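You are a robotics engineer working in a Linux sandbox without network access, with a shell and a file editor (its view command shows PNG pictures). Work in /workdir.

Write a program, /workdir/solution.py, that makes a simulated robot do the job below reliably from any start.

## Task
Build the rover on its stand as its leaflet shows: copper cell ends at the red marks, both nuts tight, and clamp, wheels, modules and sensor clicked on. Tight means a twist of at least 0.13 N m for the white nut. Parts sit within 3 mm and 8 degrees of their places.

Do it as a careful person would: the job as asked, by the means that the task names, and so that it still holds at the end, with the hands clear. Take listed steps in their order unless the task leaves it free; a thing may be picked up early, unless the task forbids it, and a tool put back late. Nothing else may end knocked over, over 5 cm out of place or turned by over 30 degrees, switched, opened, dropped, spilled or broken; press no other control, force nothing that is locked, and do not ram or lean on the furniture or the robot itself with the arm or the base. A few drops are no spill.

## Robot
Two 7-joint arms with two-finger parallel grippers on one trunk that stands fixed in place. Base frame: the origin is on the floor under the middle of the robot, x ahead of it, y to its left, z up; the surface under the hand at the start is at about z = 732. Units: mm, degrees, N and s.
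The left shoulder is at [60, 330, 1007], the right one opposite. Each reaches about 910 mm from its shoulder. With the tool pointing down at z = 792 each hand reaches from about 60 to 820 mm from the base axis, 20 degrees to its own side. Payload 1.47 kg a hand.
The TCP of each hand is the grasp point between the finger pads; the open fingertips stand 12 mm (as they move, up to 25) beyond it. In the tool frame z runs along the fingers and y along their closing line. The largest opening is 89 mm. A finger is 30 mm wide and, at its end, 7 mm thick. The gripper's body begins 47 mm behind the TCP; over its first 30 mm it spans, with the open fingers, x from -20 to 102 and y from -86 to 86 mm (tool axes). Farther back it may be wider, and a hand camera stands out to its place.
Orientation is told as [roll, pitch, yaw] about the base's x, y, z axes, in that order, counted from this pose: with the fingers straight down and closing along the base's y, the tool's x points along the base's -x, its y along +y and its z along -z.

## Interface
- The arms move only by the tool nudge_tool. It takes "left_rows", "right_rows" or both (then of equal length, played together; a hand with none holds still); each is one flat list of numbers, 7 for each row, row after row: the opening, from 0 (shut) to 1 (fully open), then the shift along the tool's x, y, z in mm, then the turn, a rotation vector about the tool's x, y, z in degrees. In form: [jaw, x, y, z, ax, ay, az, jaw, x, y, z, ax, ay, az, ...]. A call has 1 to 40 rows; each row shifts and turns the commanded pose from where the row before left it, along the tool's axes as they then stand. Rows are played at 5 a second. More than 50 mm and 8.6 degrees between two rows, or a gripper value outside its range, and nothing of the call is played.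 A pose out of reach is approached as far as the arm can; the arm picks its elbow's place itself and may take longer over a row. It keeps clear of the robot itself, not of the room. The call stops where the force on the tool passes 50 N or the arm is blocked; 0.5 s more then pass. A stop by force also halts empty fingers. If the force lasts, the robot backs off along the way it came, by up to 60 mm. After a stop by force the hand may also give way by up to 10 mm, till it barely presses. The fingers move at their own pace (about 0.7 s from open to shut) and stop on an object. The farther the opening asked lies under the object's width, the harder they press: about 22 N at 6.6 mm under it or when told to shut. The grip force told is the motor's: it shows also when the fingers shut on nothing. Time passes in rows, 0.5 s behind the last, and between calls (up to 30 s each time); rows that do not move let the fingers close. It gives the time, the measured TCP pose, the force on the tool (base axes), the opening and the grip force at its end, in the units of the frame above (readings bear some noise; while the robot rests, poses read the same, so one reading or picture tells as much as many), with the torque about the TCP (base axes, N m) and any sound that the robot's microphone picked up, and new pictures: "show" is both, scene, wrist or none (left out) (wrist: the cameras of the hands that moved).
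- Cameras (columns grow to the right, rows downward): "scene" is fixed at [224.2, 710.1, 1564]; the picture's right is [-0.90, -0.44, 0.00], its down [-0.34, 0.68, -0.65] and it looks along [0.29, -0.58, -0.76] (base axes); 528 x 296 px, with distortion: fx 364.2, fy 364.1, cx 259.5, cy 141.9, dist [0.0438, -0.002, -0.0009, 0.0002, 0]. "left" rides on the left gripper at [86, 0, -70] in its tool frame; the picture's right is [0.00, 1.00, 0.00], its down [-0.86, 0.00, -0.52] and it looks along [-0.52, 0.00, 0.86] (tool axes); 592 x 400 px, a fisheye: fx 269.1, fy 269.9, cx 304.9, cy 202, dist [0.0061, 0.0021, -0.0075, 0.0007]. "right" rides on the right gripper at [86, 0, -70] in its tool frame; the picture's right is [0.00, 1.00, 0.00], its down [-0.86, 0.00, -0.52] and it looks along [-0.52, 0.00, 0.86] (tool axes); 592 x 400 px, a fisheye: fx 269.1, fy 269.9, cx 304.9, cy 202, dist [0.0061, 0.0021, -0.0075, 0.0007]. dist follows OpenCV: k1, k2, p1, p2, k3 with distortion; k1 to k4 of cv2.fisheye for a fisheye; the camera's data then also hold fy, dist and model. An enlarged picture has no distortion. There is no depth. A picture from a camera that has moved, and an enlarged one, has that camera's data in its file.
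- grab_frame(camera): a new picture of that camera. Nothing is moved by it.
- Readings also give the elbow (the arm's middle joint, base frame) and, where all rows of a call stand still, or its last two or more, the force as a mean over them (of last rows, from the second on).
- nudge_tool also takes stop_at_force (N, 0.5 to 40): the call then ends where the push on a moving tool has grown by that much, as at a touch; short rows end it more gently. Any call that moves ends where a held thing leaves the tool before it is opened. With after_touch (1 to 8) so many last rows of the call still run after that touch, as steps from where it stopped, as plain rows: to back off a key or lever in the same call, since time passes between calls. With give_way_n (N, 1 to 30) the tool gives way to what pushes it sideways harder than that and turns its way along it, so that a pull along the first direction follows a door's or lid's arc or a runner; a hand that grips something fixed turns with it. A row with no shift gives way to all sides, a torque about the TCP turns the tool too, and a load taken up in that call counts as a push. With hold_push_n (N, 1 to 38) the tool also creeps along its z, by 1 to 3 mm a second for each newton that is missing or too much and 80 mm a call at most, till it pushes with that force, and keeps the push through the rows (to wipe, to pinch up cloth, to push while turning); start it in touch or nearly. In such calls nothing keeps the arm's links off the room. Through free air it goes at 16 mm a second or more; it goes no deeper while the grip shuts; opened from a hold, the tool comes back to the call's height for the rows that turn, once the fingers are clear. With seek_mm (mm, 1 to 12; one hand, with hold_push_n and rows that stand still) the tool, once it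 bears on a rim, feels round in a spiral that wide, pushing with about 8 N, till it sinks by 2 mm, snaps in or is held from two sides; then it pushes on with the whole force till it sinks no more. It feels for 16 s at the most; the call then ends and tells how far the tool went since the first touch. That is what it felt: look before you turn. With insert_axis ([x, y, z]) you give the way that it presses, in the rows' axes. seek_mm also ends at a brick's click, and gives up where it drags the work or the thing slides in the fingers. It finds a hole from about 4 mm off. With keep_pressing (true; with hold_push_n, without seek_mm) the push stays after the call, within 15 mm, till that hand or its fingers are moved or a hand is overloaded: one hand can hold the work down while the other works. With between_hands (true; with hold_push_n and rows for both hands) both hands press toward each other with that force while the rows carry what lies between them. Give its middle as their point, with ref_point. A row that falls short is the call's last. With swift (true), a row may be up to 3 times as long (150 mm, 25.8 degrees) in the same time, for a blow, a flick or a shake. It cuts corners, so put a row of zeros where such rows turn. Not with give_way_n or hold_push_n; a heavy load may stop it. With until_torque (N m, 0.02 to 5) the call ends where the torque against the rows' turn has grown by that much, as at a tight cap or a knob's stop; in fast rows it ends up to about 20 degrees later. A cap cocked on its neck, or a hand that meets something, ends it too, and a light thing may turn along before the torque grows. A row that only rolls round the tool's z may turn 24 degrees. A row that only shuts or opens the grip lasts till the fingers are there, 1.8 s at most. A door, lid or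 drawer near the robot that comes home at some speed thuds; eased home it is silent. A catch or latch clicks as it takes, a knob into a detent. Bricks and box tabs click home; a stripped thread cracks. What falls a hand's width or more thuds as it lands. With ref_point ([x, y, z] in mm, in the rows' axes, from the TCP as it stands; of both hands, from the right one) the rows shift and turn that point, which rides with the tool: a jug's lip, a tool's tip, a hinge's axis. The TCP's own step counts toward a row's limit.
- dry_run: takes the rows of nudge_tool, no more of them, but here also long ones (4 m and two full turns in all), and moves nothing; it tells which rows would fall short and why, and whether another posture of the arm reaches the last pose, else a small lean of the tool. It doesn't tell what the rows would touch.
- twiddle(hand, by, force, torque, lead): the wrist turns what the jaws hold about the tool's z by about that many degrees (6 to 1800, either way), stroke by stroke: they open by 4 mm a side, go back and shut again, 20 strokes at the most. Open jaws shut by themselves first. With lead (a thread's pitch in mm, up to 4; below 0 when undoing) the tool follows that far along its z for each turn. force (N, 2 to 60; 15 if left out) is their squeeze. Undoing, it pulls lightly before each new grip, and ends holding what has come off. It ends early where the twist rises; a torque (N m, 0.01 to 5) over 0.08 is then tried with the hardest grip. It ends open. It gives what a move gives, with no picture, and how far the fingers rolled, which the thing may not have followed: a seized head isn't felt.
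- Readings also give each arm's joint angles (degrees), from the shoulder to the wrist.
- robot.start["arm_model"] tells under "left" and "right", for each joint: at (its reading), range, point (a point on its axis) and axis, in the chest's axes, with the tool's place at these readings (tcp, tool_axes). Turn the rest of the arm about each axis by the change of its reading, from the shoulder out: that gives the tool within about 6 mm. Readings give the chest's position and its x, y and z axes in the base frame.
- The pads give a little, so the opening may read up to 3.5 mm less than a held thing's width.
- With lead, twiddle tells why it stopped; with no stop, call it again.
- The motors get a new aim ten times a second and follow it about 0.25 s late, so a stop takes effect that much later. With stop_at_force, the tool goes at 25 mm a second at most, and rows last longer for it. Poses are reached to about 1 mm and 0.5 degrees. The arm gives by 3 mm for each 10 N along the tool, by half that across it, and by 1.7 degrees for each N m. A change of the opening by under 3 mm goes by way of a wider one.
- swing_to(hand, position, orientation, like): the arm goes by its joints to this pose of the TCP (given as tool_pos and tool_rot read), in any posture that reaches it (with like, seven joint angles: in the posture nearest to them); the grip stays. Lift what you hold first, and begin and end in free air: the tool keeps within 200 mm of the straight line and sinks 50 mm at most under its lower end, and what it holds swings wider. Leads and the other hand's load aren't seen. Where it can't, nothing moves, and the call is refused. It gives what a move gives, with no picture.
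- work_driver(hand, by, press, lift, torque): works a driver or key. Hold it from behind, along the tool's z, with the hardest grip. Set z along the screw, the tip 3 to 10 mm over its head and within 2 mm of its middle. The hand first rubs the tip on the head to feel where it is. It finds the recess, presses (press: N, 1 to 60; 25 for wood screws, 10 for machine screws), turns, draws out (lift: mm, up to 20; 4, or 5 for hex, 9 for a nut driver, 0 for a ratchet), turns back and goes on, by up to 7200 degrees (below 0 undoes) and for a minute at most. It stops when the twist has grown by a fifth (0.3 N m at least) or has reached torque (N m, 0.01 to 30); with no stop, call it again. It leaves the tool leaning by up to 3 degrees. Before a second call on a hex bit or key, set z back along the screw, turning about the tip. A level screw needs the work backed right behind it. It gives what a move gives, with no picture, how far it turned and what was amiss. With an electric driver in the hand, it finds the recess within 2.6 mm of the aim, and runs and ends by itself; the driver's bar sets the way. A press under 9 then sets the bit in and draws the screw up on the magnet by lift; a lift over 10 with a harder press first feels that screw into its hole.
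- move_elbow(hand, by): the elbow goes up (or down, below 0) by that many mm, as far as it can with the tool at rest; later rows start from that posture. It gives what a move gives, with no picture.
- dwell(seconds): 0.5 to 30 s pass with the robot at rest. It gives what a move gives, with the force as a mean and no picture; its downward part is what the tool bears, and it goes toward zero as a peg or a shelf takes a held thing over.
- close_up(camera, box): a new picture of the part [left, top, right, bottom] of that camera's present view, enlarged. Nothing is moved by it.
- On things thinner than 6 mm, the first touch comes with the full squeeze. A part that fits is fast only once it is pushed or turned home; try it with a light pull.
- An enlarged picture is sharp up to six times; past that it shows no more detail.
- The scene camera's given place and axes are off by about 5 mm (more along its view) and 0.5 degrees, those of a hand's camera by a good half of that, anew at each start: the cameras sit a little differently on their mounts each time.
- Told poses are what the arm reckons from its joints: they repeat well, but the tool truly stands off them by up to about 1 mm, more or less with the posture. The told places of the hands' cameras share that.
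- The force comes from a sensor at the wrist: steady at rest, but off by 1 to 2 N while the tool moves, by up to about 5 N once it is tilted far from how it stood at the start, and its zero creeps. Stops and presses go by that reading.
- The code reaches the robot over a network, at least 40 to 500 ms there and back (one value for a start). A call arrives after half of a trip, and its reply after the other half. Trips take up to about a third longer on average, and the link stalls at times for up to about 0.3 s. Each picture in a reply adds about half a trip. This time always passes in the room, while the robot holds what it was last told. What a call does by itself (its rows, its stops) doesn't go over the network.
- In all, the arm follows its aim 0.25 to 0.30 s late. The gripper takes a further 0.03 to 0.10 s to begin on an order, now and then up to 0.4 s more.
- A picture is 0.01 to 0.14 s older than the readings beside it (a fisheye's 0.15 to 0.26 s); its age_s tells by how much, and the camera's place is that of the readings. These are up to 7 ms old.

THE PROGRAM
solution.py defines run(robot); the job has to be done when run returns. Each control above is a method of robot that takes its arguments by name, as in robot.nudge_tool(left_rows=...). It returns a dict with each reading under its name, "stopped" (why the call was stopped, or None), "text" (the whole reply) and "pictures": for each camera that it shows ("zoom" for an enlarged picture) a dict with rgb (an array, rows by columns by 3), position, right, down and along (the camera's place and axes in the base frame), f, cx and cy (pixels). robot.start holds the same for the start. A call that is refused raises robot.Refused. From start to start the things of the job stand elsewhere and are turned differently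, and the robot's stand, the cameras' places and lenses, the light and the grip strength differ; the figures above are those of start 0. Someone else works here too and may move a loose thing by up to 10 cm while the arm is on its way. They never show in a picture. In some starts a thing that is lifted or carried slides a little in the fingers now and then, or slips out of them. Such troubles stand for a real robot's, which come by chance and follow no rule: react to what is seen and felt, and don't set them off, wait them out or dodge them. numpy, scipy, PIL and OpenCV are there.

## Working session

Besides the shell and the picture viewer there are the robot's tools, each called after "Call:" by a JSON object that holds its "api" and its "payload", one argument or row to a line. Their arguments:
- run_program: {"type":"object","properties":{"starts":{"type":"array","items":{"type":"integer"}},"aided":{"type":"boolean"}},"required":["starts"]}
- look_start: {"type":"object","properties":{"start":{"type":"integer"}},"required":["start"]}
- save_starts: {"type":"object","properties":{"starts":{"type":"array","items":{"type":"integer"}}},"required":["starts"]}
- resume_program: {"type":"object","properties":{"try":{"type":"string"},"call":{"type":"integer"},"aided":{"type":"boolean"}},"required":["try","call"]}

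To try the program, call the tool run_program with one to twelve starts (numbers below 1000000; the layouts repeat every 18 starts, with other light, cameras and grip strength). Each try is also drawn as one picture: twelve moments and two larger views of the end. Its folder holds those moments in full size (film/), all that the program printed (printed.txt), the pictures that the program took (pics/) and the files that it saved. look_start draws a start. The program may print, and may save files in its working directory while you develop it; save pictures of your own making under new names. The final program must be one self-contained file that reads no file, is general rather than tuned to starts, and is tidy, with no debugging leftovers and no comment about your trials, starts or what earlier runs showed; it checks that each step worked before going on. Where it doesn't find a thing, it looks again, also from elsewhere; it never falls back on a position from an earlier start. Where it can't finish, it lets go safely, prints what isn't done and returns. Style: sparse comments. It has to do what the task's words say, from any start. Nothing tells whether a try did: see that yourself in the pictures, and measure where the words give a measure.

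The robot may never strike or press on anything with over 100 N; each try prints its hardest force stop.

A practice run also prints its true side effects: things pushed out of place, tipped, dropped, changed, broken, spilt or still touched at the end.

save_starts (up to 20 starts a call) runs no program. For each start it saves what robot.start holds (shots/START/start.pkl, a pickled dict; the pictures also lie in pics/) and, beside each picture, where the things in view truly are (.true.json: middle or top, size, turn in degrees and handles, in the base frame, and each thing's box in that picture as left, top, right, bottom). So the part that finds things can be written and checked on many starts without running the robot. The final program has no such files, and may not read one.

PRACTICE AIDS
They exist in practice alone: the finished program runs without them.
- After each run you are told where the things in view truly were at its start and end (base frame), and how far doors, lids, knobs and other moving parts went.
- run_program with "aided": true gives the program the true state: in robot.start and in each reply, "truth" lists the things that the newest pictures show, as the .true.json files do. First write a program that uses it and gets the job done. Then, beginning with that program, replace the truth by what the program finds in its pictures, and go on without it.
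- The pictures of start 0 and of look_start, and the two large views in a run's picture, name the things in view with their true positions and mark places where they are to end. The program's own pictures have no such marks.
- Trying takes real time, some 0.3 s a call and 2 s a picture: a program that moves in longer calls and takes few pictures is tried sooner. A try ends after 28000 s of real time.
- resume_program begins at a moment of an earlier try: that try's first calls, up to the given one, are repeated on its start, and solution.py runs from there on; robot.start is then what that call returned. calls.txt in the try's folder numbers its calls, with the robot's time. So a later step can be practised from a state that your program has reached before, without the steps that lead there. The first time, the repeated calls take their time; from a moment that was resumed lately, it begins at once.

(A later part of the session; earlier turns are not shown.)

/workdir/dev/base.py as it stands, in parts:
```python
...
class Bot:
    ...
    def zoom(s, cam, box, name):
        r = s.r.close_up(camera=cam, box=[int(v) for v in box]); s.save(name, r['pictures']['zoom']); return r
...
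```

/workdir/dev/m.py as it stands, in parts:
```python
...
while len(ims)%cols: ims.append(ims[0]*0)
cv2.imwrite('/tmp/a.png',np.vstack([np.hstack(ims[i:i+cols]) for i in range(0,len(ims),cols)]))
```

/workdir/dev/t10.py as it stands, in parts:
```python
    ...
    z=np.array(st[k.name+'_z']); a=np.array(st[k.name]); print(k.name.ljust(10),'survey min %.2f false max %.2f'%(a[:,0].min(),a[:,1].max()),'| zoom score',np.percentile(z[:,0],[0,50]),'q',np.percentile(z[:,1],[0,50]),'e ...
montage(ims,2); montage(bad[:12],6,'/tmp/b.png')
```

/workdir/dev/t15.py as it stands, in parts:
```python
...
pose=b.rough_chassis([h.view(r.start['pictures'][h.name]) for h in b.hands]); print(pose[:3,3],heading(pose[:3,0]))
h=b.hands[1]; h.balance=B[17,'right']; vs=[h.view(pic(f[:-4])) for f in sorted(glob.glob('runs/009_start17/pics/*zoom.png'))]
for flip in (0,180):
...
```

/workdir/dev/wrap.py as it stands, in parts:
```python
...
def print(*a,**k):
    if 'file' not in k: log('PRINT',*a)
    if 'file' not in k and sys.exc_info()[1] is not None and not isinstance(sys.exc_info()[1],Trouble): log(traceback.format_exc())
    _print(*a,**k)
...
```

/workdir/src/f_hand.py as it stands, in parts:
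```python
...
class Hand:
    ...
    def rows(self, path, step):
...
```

```bash
cd /workdir; python3 - <<'E'
import glob,cv2,numpy as np
fs=sorted(glob.glob('runs/027_start122/pics/*.png'))[-12:]
ims=[]
for f in fs:
    im=cv2.imread(f); h,w=im.shape[:2]; s=400/max(h,w); im=cv2.resize(im,None,fx=s,fy=s,interpolation=cv2.INTER_AREA)
    c=np.zeros((400,400,3),np.uint8); c[:im.shape[0],:im.shape[1]]=im
    cv2.putText(c,f.split('/')[-1],(5,20),0,0.6,(0,255,255),2); ims.append(c)
cv2.imwrite('/tmp/a.png',np.vstack([np.hstack(ims[i:i+4]) for i in range(0,12,4)]))
E
sed -n 2130,2354p solution.py
```

```text
        """Puts the held part on its seat, and gives that seat as it was last seen."""
        hand, way = self.hand, self.chassis[:3, :3] @ job.way
        for _ in range(3):
            goal = self.bring_to_seat(job, way)
            if self.push_home(job, goal, way):
                return goal @ inverse(self.grip)
            back = job.depth - job.drop + STANDOFF + (hand.aim - goal)[:3, 3] @ way
            hand.reach(shifted(hand.aim, -way * back), step=4)
        raise Trouble(f"the {job.name} did not go on")

    def on_stud(self, job, part):
        """Whether the part is a nut on the job's stud. Its thread may have caught, so it must not be lifted."""
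        offset = apply(inverse(self.seat_of(job)), part.pose[:3, 3])
        upright = part.kind is job.kind is NUT and part.pose[2, 2] > 0.98
        return upright and np.hypot(*offset[:2]) < 2.5 and -2 < offset[2] < THREAD + 2

    def attach(self, job):
        hand, part = self.hand, self.held
        seat = frame(np.r_[part.middle[:2], self.seat_of(job)[2, 3]]) if self.on_stud(job, part) else self.insert(job)
        part.pose, self.held = hand.pose @ inverse(self.grip), None
        firm = job.kind is not NUT or self.tighten(seat)
        self.withdraw(max(self.width + 5, hand.opening), 45)
        if not firm:
            raise Trouble(f"the {job.name} did not come tight")
        if not job.clicks and not self.sight_seated(job, part):
            if not self.identify(part):
                raise Lost(part, "did not stay on its seat")
            if not job.kind.lies_at(part.pose, self.seat_of(job)):
                raise Trouble(f"the {job.name} sits askew")

    def tighten(self, seat):
        """Whether the nut in the fingers could be turned until it was tight.

        Between turns the fingertips go as low on the nut as the deck's sockets allow."""
        hand, low = self.hand, seat[:3, 3] + Z * (9.3 + tip_depth(self.width))
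        for _ in range(12):
            lead = 0.8 if hand.pose[2, 3] > low[2] + 2 else 0.2
            stopped = self.link.call("twiddle", hand=hand.name, by=360, force=15, torque=0.2, lead=lead)["stopped"]
            hand.aim, hand.opening = hand.pose, hand.gap
            if "torque" in (stopped or ""):
                return True
            if hand.gap < self.width + 4:
                hand.set_opening(self.width + 11)
                low = low - 0.4 * Z
            hand.move(frame(low, hand.aim[:3, :3]), step=2, stop_at_force=5)
        return False

    def sight_seated(self, job, part):
        """Whether a picture shows the part on its seat; its pose becomes what the picture shows."""
        kind = job.kind
        view = self.hand.look(box_points(kind.shape, self.seat_of(job), 25))
        view.covers.append((kind.shape, self.seat_of(job)))
        seat = self.base_fit(job, view)
        view.covers.pop()
        axes = np.column_stack([np.cross(job.way, X), X, -job.way])
        free = without_spin(kind, seat, freedoms(self.chassis[:3, :3] @ axes, z=2, a=2.5, b=2.5, x=0.4, y=0.4, c=0.7))
        fit = Fit(kind.shape, seat, [view], free, self.assembly())
        part.pose, part.view = fit.pose, view
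        return fit.quality > 0.35 and kind.lies_at(fit.pose, seat)


# ---------------------------------------------------------------- the job

def spacing(part, kind, pose):
    """The level distance from a part to another kind of part at a pose."""
    ours, theirs = (apply(T, sort.points[::3])[:, :2] for sort, T in ((part.kind, part.pose), (kind, pose)))
    return np.linalg.norm(ours[:, None] - theirs, axis=-1).min()


class Builder(Handler):
    def aside(self, part, hands):
        planner = Planner(self, part, hands)
        ups = sorted(part.kind.ups, key=lambda up: part.kind.tilt(up, part.pose[2, :3]))
        return next(filter(None, (planner.moving(part.pose, up) for up in ups)), None)

    def route(self, job, part, hands):
        return Planner(self, part, hands).route(job, part.pose)

    def choose(self, job):
        """The next part to take for a job, a way to plan its grasp, and that grasp. It may be one that is in the way.

        A part that has fallen onto the rover goes first."""
        parts = [part for part in self.loose(job.kind) if np.isfinite(Planner(self, part).seat_costs(job).min())]
        found = [(part, grasp) for part in parts for grasp in [self.route(job, part, self.hands)] if grasp]
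        if found:
            part, grasp = min(found, key=lambda pair: pair[1].cost - 20 * (pair[0].bottom > self.floor + STAND - 5))
            return part, partial(self.route, job), grasp
        if parts and parts[0].propped:
            self.shove(parts[0])
        places = [part.pose for part in parts] or [self.seat_of(job)]
        gaps = {other: min(spacing(other, job.kind, pose) + 99 * (pose is other.pose) for pose in places)
                for other in self.loose()}
        for other in sorted(gaps, key=gaps.get):
            grasp = gaps[other] < 70 and self.aside(other, self.hands)
            if grasp:
                return other, self.aside, grasp
        if parts:
            self.shove(parts[0])
            raise Lost(parts[0], "cannot be taken as it seems to lie")
        if gaps and min(gaps.values()) < 30:
            self.shove(min(gaps, key=gaps.get))
        raise Trouble(f"the seat of the {job.name} is blocked")

    def take(self, job):
        """Picks up the part that a job needs moved next."""
        part, plan, grasp = self.choose(job)
        self.use(grasp.hand)
        for other in self.loose():
            if other is not part and other.view is None and spacing(other, part.kind, part.pose) < 30:
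                with suppress(Trouble):
                    self.inspect(other, split_yaw(self.hand.aim)[0])
        for _ in range(3):
            self.use(grasp.hand)
            yaw = split_yaw(grasp.pose @ grasp.grip)[0] + 40 * grasp.hand.side
            if not self.inspect(part, yaw) and not self.identify(part):
                raise Lost(part, "is not where it was")
            grasp = plan(part, [self.hand]) or plan(part, self.hands)
            if grasp is None:
                break
            if grasp.hand is self.hand:
                self.pick(job, part, grasp)
                return grasp
        raise Trouble(f"the {part.kind.name} cannot be taken where it lies")

    def read_mark(self, job):
        """Turns a cell's seat so that its copper end comes to the red mark."""
        seat = self.seat_of(job)
        self.use_nearer_hand(seat[:3, 3])
        self.look_from_above(seat[:3, 3], 175, heading(self.chassis[:3, 0]) + 180 * (self.hand.side > 0))
        view = self.hand.look(box_points(CELL.shape, seat, 35))
        seat = self.base_fit(job, view)
        marks = np.array([[(x, y, z - job.seat[2, 3]) for x in np.linspace(-3, 3, 7)]
                          for y, z in ((27.4, 14.3), (16, 2.7))])
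        ahead, behind = (redness(view, apply(seat, marks * (1, side, 1))) for side in (1, -1))
        if abs(ahead - behind) < 0.2:
            raise Trouble(f"the red mark for {job.name} was not made out")
        if behind > ahead:
            job.seat = job.seat @ frame(axes=turn(Z * 180))

    def fit_part(self, job):
        if not self.loose(job.kind):
            self.look_for(job.kind)
        if not self.loose(job.kind):
            raise Trouble(f"no {job.kind.name} was found")
        if job.kind is CELL:
            self.read_mark(job)
        part = self.fallen_home(job) or self.put_on(job)
        job.part, part.fitted = part, inverse(self.chassis) @ self.seat_of(job)

    def fallen_home(self, job):
        """A part that already lies on a seat where it needs no push or turn."""
        if not job.clicks and job.kind is not NUT:
            return next((part for part in self.loose(job.kind) if job.kind.lies_at(part.pose, self.seat_of(job))), None)

    def put_on(self, job):
        for _ in range(7):
            grasp, part = self.take(job), self.held
            if grasp.goal is None or self.on_stud(job, part):
                self.attach(job)
                return part
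            self.put_down(grasp.goal)
        raise Trouble(f"the {job.kind.name} would not lie as needed")

    def lay_aside(self):
        part = self.held
        planner, grasp = Planner(self, part), Grasp(0, self.hand, part.pose, self.grip, self.width, OPEN)
        found = planner.laying(grasp, *planner.places(part.kind.level(part.pose[:3, :3])[2], part.middle), 1)
        if not found:
            raise Trouble(f"there is no room to lay the {part.kind.name} down")
        self.put_down(found[0].goal, sighted=False)

    def stand_clear(self):
        """After trouble: lifts the hand and lays down what it holds."""
        hand = self.hand
        hand.aim = hand.pose
        hand.play([STILL] * 2)
        if self.held:
            self.check_hold()
        hand.move(shifted(hand.aim, Z * np.clip(TABLE_HEIGHT + 110 - hand.aim[2, 3], 0, 50)), step=12)
        if hand.contorted:
            self.park()
        if self.held:
            self.check_hold()
            self.lay_aside()

    def persist(self, name, step, tries):
        """Carries out a step; after trouble it stands clear, looks for what was lost and tries again."""
        trouble = None
        for _ in range(tries):
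            try:
                if trouble:
                    self.stand_clear()
                while self.lost:
                    part = self.lost.pop()
                    self.look_for(part.kind, part.middle)
                return step()
            except Exception as new:
                trouble = new
                print(f"{name}: {trouble}")
                self.hand.setbacks.append(self.hand.goal)
                if isinstance(trouble, Lost):
                    self.parts.remove(trouble.part)
                    self.lost.append(trouble.part)
                    self.ruled_out = []
        raise trouble

    def retire(self):
        """Lays down what is held and takes the hand away."""
        for _ in range(3):
            with suppress(Exception):
                self.stand_clear()
                return self.park()


def run(robot):
    builder, jobs = Builder(robot), leaflet()
    try:
        builder.persist("survey", builder.survey, 4)
        for job in jobs:
            builder.persist(job.name, partial(builder.fit_part, job), 12)
        print("All parts were put on, but one was heard to come off." if builder.link.pops else "The rover is built.")
    except Exception as trouble:
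        print(f"Stopped, as {trouble}. Not done:", ", ".join(job.name for job in jobs if job.part is None))
    finally:
        builder.retire()
```

View /tmp/a.png

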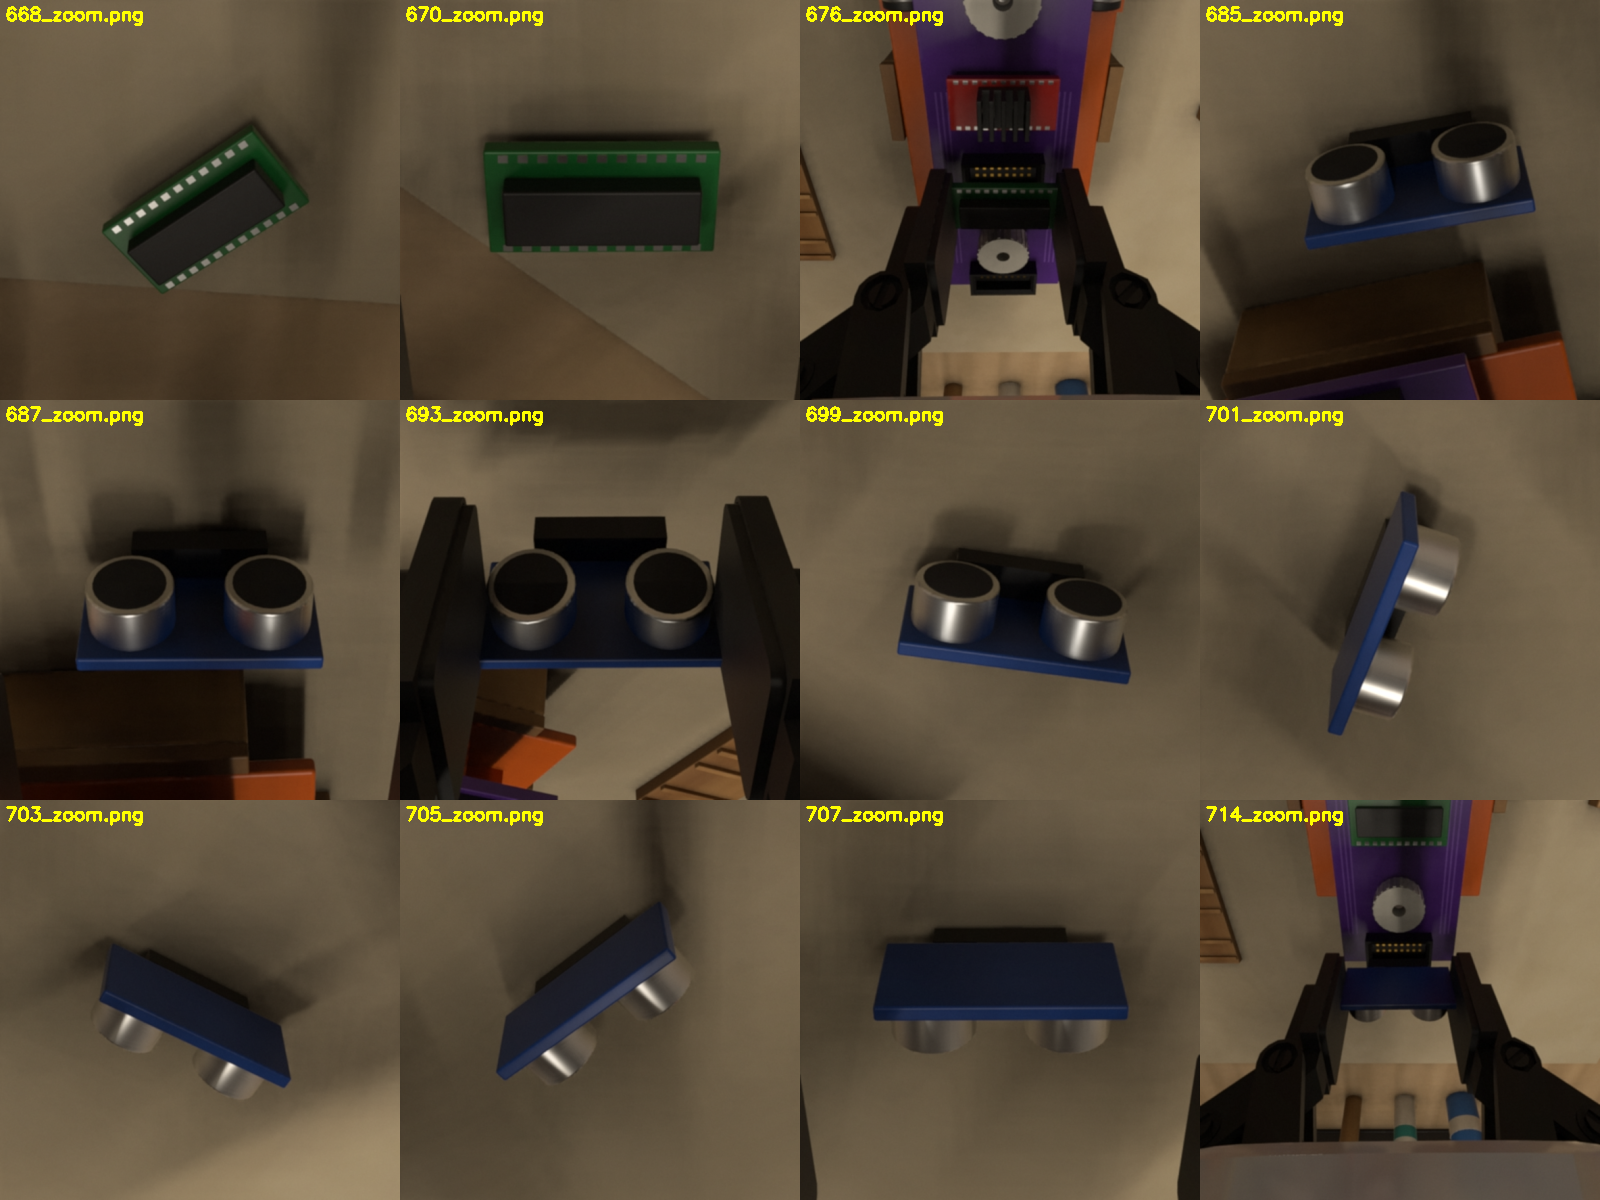

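```bash
cd /workdir; cat > /tmp/cells.py <<'E'
import glob,cv2,numpy as np,json,sys
run=sys.argv[1]
ims=[]
for d in sorted(glob.glob(f'runs/{run}_start*')):
    best=None
    for f in sorted(glob.glob(d+'/pics/*zoom.png')):
        im=cv2.imread(f); sm=cv2.resize(im,(160,160),interpolation=cv2.INTER_AREA); h=cv2.cvtColor(sm,cv2.COLOR_BGR2HSV)
        teal=((h[...,0]>78)&(h[...,0]<100)&(h[...,1]>120)&(h[...,2]>30)).mean()
        purple=((h[...,0]>118)&(h[...,0]<150)&(h[...,1]>120)&(h[...,2]>30)).mean()
        orange=((h[...,0]>3)&(h[...,0]<18)&(h[...,1]>190)&(h[...,2]>60)).mean()
        if orange>0.06 and purple<0.02 and teal>0.02:
            best=f
    im=cv2.imread(best); hh,w=im.shape[:2]; s=480/max(hh,w); im=cv2.resize(im,None,fx=s,fy=s,interpolation=cv2.INTER_AREA)
    im=np.clip(255*(im/255.)**0.75,0,255).astype(np.uint8)
    c=np.zeros((480,480,3),np.uint8); c[:im.shape[0],:im.shape[1]]=im
    cv2.putText(c,d[-3:]+' '+best.split('/')[-1],(5,20),0,0.6,(0,255,255),2); ims.append(c)
while len(ims)%4: ims.append(np.zeros_like(ims[0]))
cv2.imwrite('/tmp/a.png',np.vstack([np.hstack(ims[i:i+4]) for i in range(0,len(ims),4)]))
E
python3 /tmp/cells.py 027
```

```text
[ WARN:0@1.176] global loadsave.cpp:275 findDecoder imread_(''): can't open/read file: check file path/integrity
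Traceback (most recent call last):
  File "/tmp/cells.py", line 13, in <module>
    im=cv2.imread(best); hh,w=im.shape[:2]; s=480/max(hh,w); im=cv2.resize(im,None,fx=s,fy=s,interpolation=cv2.INTER_AREA)
                              ^^^^^^^^
AttributeError: 'NoneType' object has no attribute 'shape'
```

View /tmp/a.png

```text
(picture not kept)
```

```bash
cd /workdir; cat runs/027_start116/pics/$(ls runs/027_start116/pics | grep zoom.json | sed -n 60p); echo; cat > /tmp/cells.py <<'E'
import glob,cv2,numpy as np,json,sys
H={112:(501,25),113:(601,-74),114:(501,-25),115:(551,-25),116:(601,-75),117:(501,26),118:(551,-25),119:(601,76),120:(501,25),121:(501,-74),122:(601,-75),123:(651,25)}
for s in (116,):
    d=f'runs/027_start{s}'
    for f in sorted(glob.glob(d+'/pics/*zoom.json')):
        j=json.load(open(f)); im=cv2.imread(f[:-4]+'png')
        p,a,r,dn=(np.array(j[k]) for k in('position','along','right','down'))
        ray=a+r*(im.shape[1]/2-j['cx'])/j['f']+dn*(im.shape[0]/2-j['cy'])/j['f']
        t=(769-p[2])/ray[2]; q=p+t*ray
        if np.hypot(*(q[:2]-H[s]))<45: print(f[-13:],(q[:2]-H[s]).round(),round(t),round(t*im.shape[1]/j['f']))
E
python3 /tmp/cells.py
```

```text
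{"position": [598.9, -157.1, 919.2], "right": [-1.0, 0.0064, -0.0028], "down": [0.004, 0.8563, 0.5165], "along": [0.0057, 0.5165, -0.8563], "f": 500.9, "cx": 287.5, "cy": 279.8, "age_s": 0.197}
011_zoom.json [14. 29.] 194 286
018_zoom.json [-11.  22.] 197 296
045_zoom.json [15. 23.] 196 286
048_zoom.json [5. 8.] 196 282
050_zoom.json [15. -6.] 188 248
053_zoom.json [-9. 31.] 197 296
055_zoom.json [-21.  -0.] 189 237
276_zoom.json [ 5. -3.] 131 223
284_zoom.json [3. 6.] 156 186
286_zoom.json [-3. 33.] 178 212
299_zoom.json [ 4. 16.] 146 189
304_zoom.json [ 4. 24.] 168 154
307_zoom.json [-4. 15.] 179 211
317_zoom.json [ 6. -3.] 146 188
322_zoom.json [3. 6.] 168 155
325_zoom.json [-3. -3.] 178 211
340_zoom.json [ -1. -20.] 144 178
346_zoom.json [  1. -14.] 168 149
348_zoom.json [ -0. -33.] 178 203
358_zoom.json [ -1. -13.] 146 177
366_zoom.json [  0. -21.] 170 148
378_zoom.json [-23. -13.] 170 287
386_zoom.json [-22. -11.] 198 330
400_zoom.json [ 1. 27.] 172 144
454_zoom.json [-11. -38.] 194 145
465_zoom.json [  3. -28.] 182 218
504_zoom.json [-1. 18.] 171 191
523_zoom.json [ -1. -28.] 185 252
```

```bash
cd /workdir; cat > /tmp/cells.py <<'E'
import glob,cv2,numpy as np,json,sys
H={112:(501,25),113:(601,-74),114:(501,-25),115:(551,-25),116:(601,-75),117:(501,26),118:(551,-25),119:(601,76),120:(501,25),121:(501,-74),122:(601,-75),123:(651,25)}
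ims=[]
for s in H:
    d=f'runs/027_start{s}'; rows=[]
    for f in sorted(glob.glob(d+'/pics/*zoom.json')):
        j=json.load(open(f)); im=cv2.imread(f[:-4]+'png')
        p,a,r,dn=(np.array(j[k]) for k in('position','along','right','down'))
        ray=a+r*(im.shape[1]/2-j['cx'])/j['f']+dn*(im.shape[0]/2-j['cy'])/j['f']
        t=(769-p[2])/ray[2]; q=p+t*ray
        if np.hypot(*(q[:2]-H[s]))<45 and int(f[-13:-10])>150: rows.append((f[:-4]+'png',t*im.shape[1]/j['f']))
    k=next(i for i,r in enumerate(rows) if r[1]>270 and i>8)
    best=rows[k-1][0]
    im=cv2.imread(best); hh,w=im.shape[:2]; im=im[hh//8:-hh//8,w//8:-w//8]; hh,w=im.shape[:2]; sc=480/max(hh,w); im=cv2.resize(im,None,fx=sc,fy=sc,interpolation=cv2.INTER_CUBIC)
    im=np.clip(255*(im/255.)**0.7,0,255).astype(np.uint8)
    c=np.zeros((480,480,3),np.uint8); c[:im.shape[0],:im.shape[1]]=im
    cv2.putText(c,d[-3:]+' '+best.split('/')[-1],(5,20),0,0.6,(0,255,255),2); ims.append(c)
cv2.imwrite('/tmp/b.png',np.vstack([np.hstack(ims[i:i+4]) for i in range(0,len(ims),4)]))
E
python3 /tmp/cells.py
```

```text
(no output)
```

View /tmp/b.png

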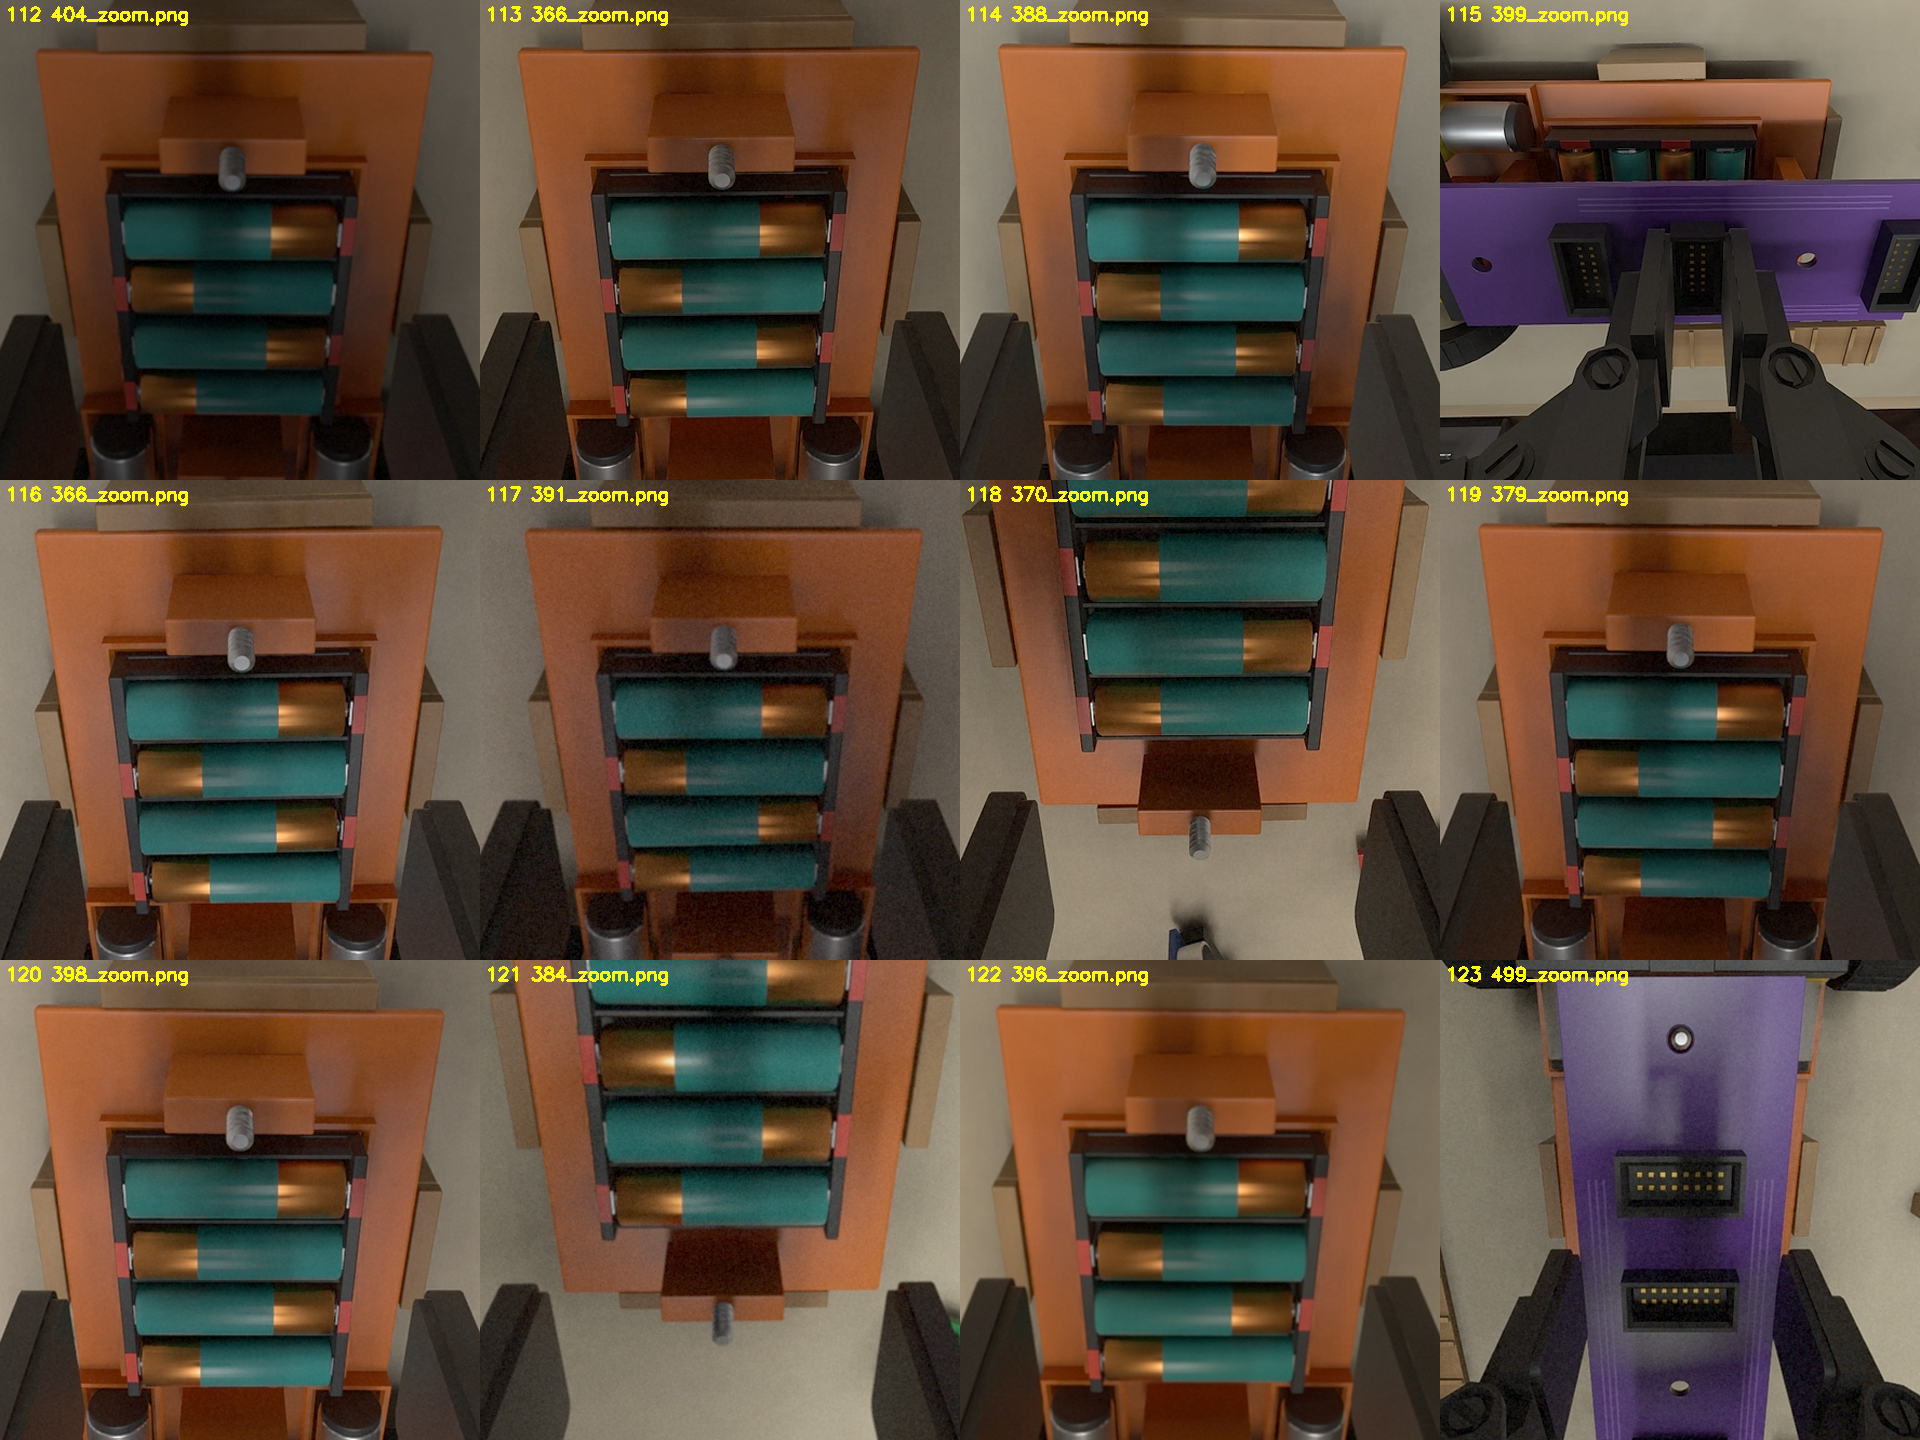

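```bash
cd /workdir; python3 - <<'E'
import glob,cv2,numpy as np,json
d='runs/027_start123'; rows=[]
for f in sorted(glob.glob(d+'/pics/*zoom.json')):
    j=json.load(open(f)); im=cv2.imread(f[:-4]+'png')
    p,a,r,dn=(np.array(j[k]) for k in('position','along','right','down'))
    ray=a+r*(im.shape[1]/2-j['cx'])/j['f']+dn*(im.shape[0]/2-j['cy'])/j['f']
    t=(769-p[2])/ray[2]; q=p+t*ray
    if np.hypot(*(q[:2]-(651,25)))<45 and 380<int(f[-13:-10])<=499: rows.append(f[:-4]+'png')
print(rows)
ims=[]
for f in rows[-8:]:
    im=cv2.imread(f); h,w=im.shape[:2]; s=400/max(h,w); im=cv2.resize(im,None,fx=s,fy=s,interpolation=cv2.INTER_AREA)
    c=np.zeros((400,400,3),np.uint8); c[:im.shape[0],:im.shape[1]]=im
    cv2.putText(c,f.split('/')[-1],(5,20),0,0.6,(0,255,255),2); ims.append(c)
while len(ims)%4: ims.append(np.zeros_like(ims[0]))
cv2.imwrite('/tmp/a.png',np.vstack([np.hstack(ims[i:i+4]) for i in range(0,len(ims),4)]))
E
```

```text
['runs/027_start123/pics/390_zoom.png', 'runs/027_start123/pics/396_zoom.png', 'runs/027_start123/pics/398_zoom.png', 'runs/027_start123/pics/409_zoom.png', 'runs/027_start123/pics/418_zoom.png', 'runs/027_start123/pics/499_zoom.png']
```

View /tmp/a.png

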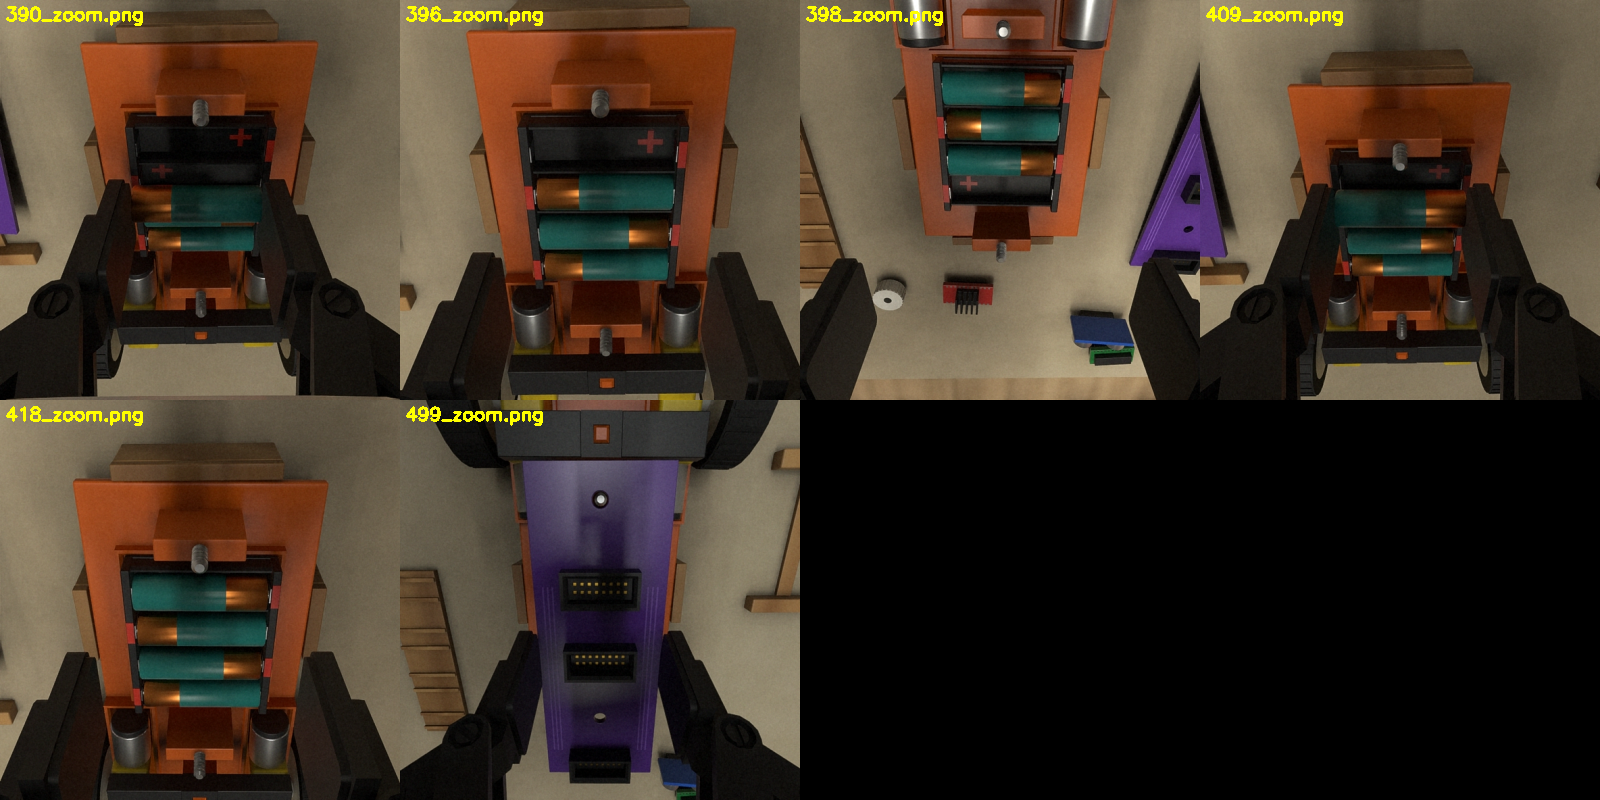

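View /workdir/runs/027_start123/film.png

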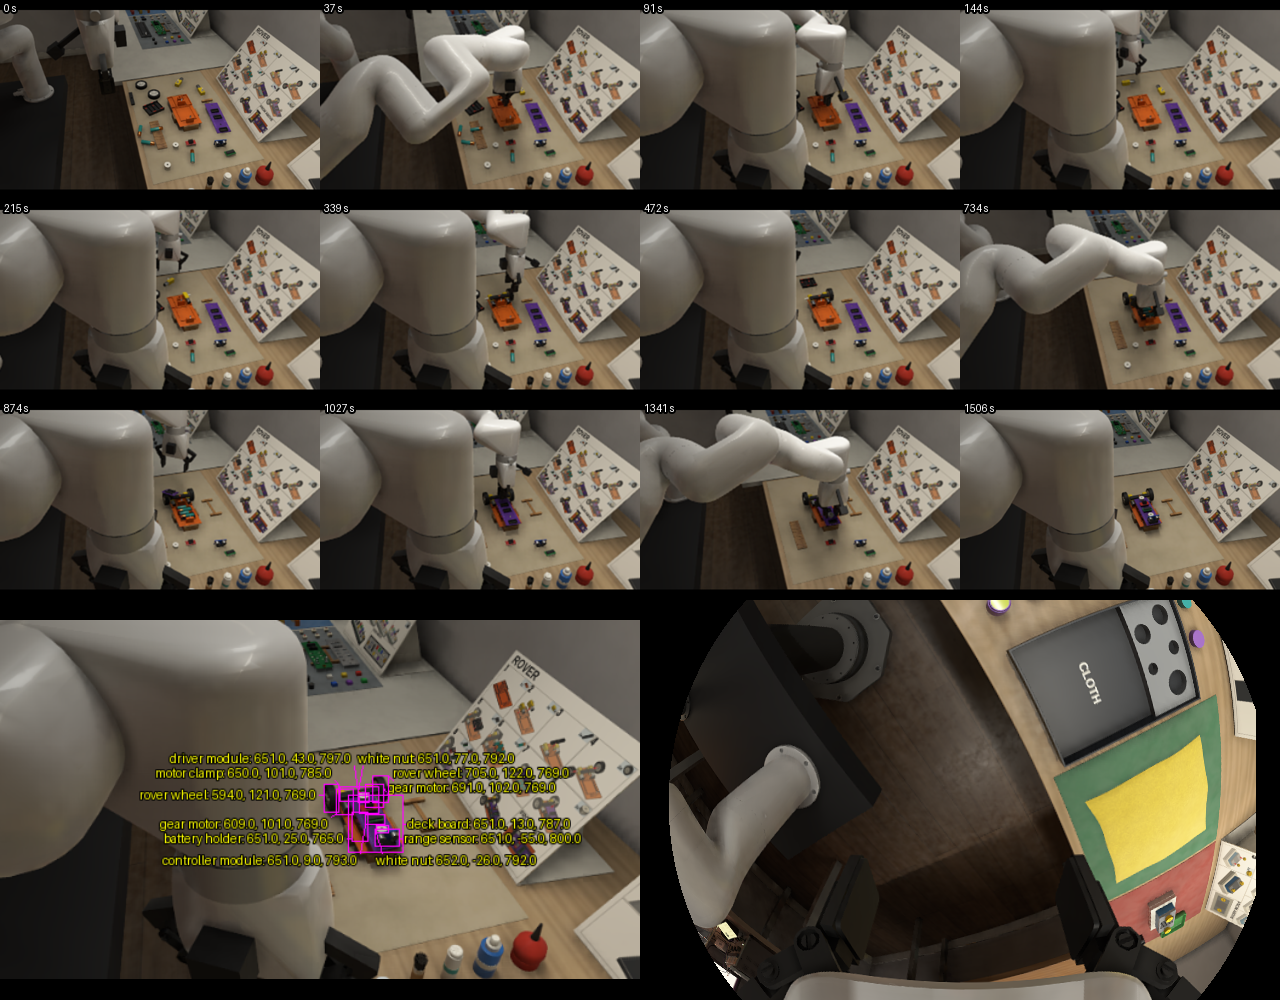

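```bash
cd /workdir; cp solution.py old/solution_final_027.py; grep -n "#" solution.py | cut -c1-150; sed -n 1,25p solution.py; python3 -m pyflakes solution.py 2>&1 | head
```

```text
13:# ---------------------------------------------------------------- geometry (mm, degrees)
238:# ---------------------------------------------------------------- pictures
530:# ---------------------------------------------------------------- the kit
767:# ---------------------------------------------------------------- the arms
1029:# ---------------------------------------------------------------- what stands on the table
1115:# ---------------------------------------------------------------- finding things
1374:# ---------------------------------------------------------------- getting about and looking
1678:# ---------------------------------------------------------------- choosing grips
1933:# ---------------------------------------------------------------- handling parts
2191:# ---------------------------------------------------------------- the job
"""Builds the rover kit on its stand. Parts are found by fitting solid models to hand-camera pictures."""
import itertools
from contextlib import suppress
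from functools import lru_cache, partial, reduce

import cv2
import numpy as np
from scipy import ndimage
from scipy.optimize import least_squares
from scipy.spatial import ConvexHull
from scipy.spatial.transform import Rotation

# ---------------------------------------------------------------- geometry (mm, degrees)

X, Y, Z = np.eye(3)
DOWN = np.diag([-1.0, 1.0, -1.0])


def unit(v):
    return v / np.maximum(np.linalg.norm(v, axis=-1, keepdims=True), 1e-9)


def turn(vector):
    return Rotation.from_rotvec(vector, degrees=True).as_matrix()

python3.13: No module named pyflakes
```

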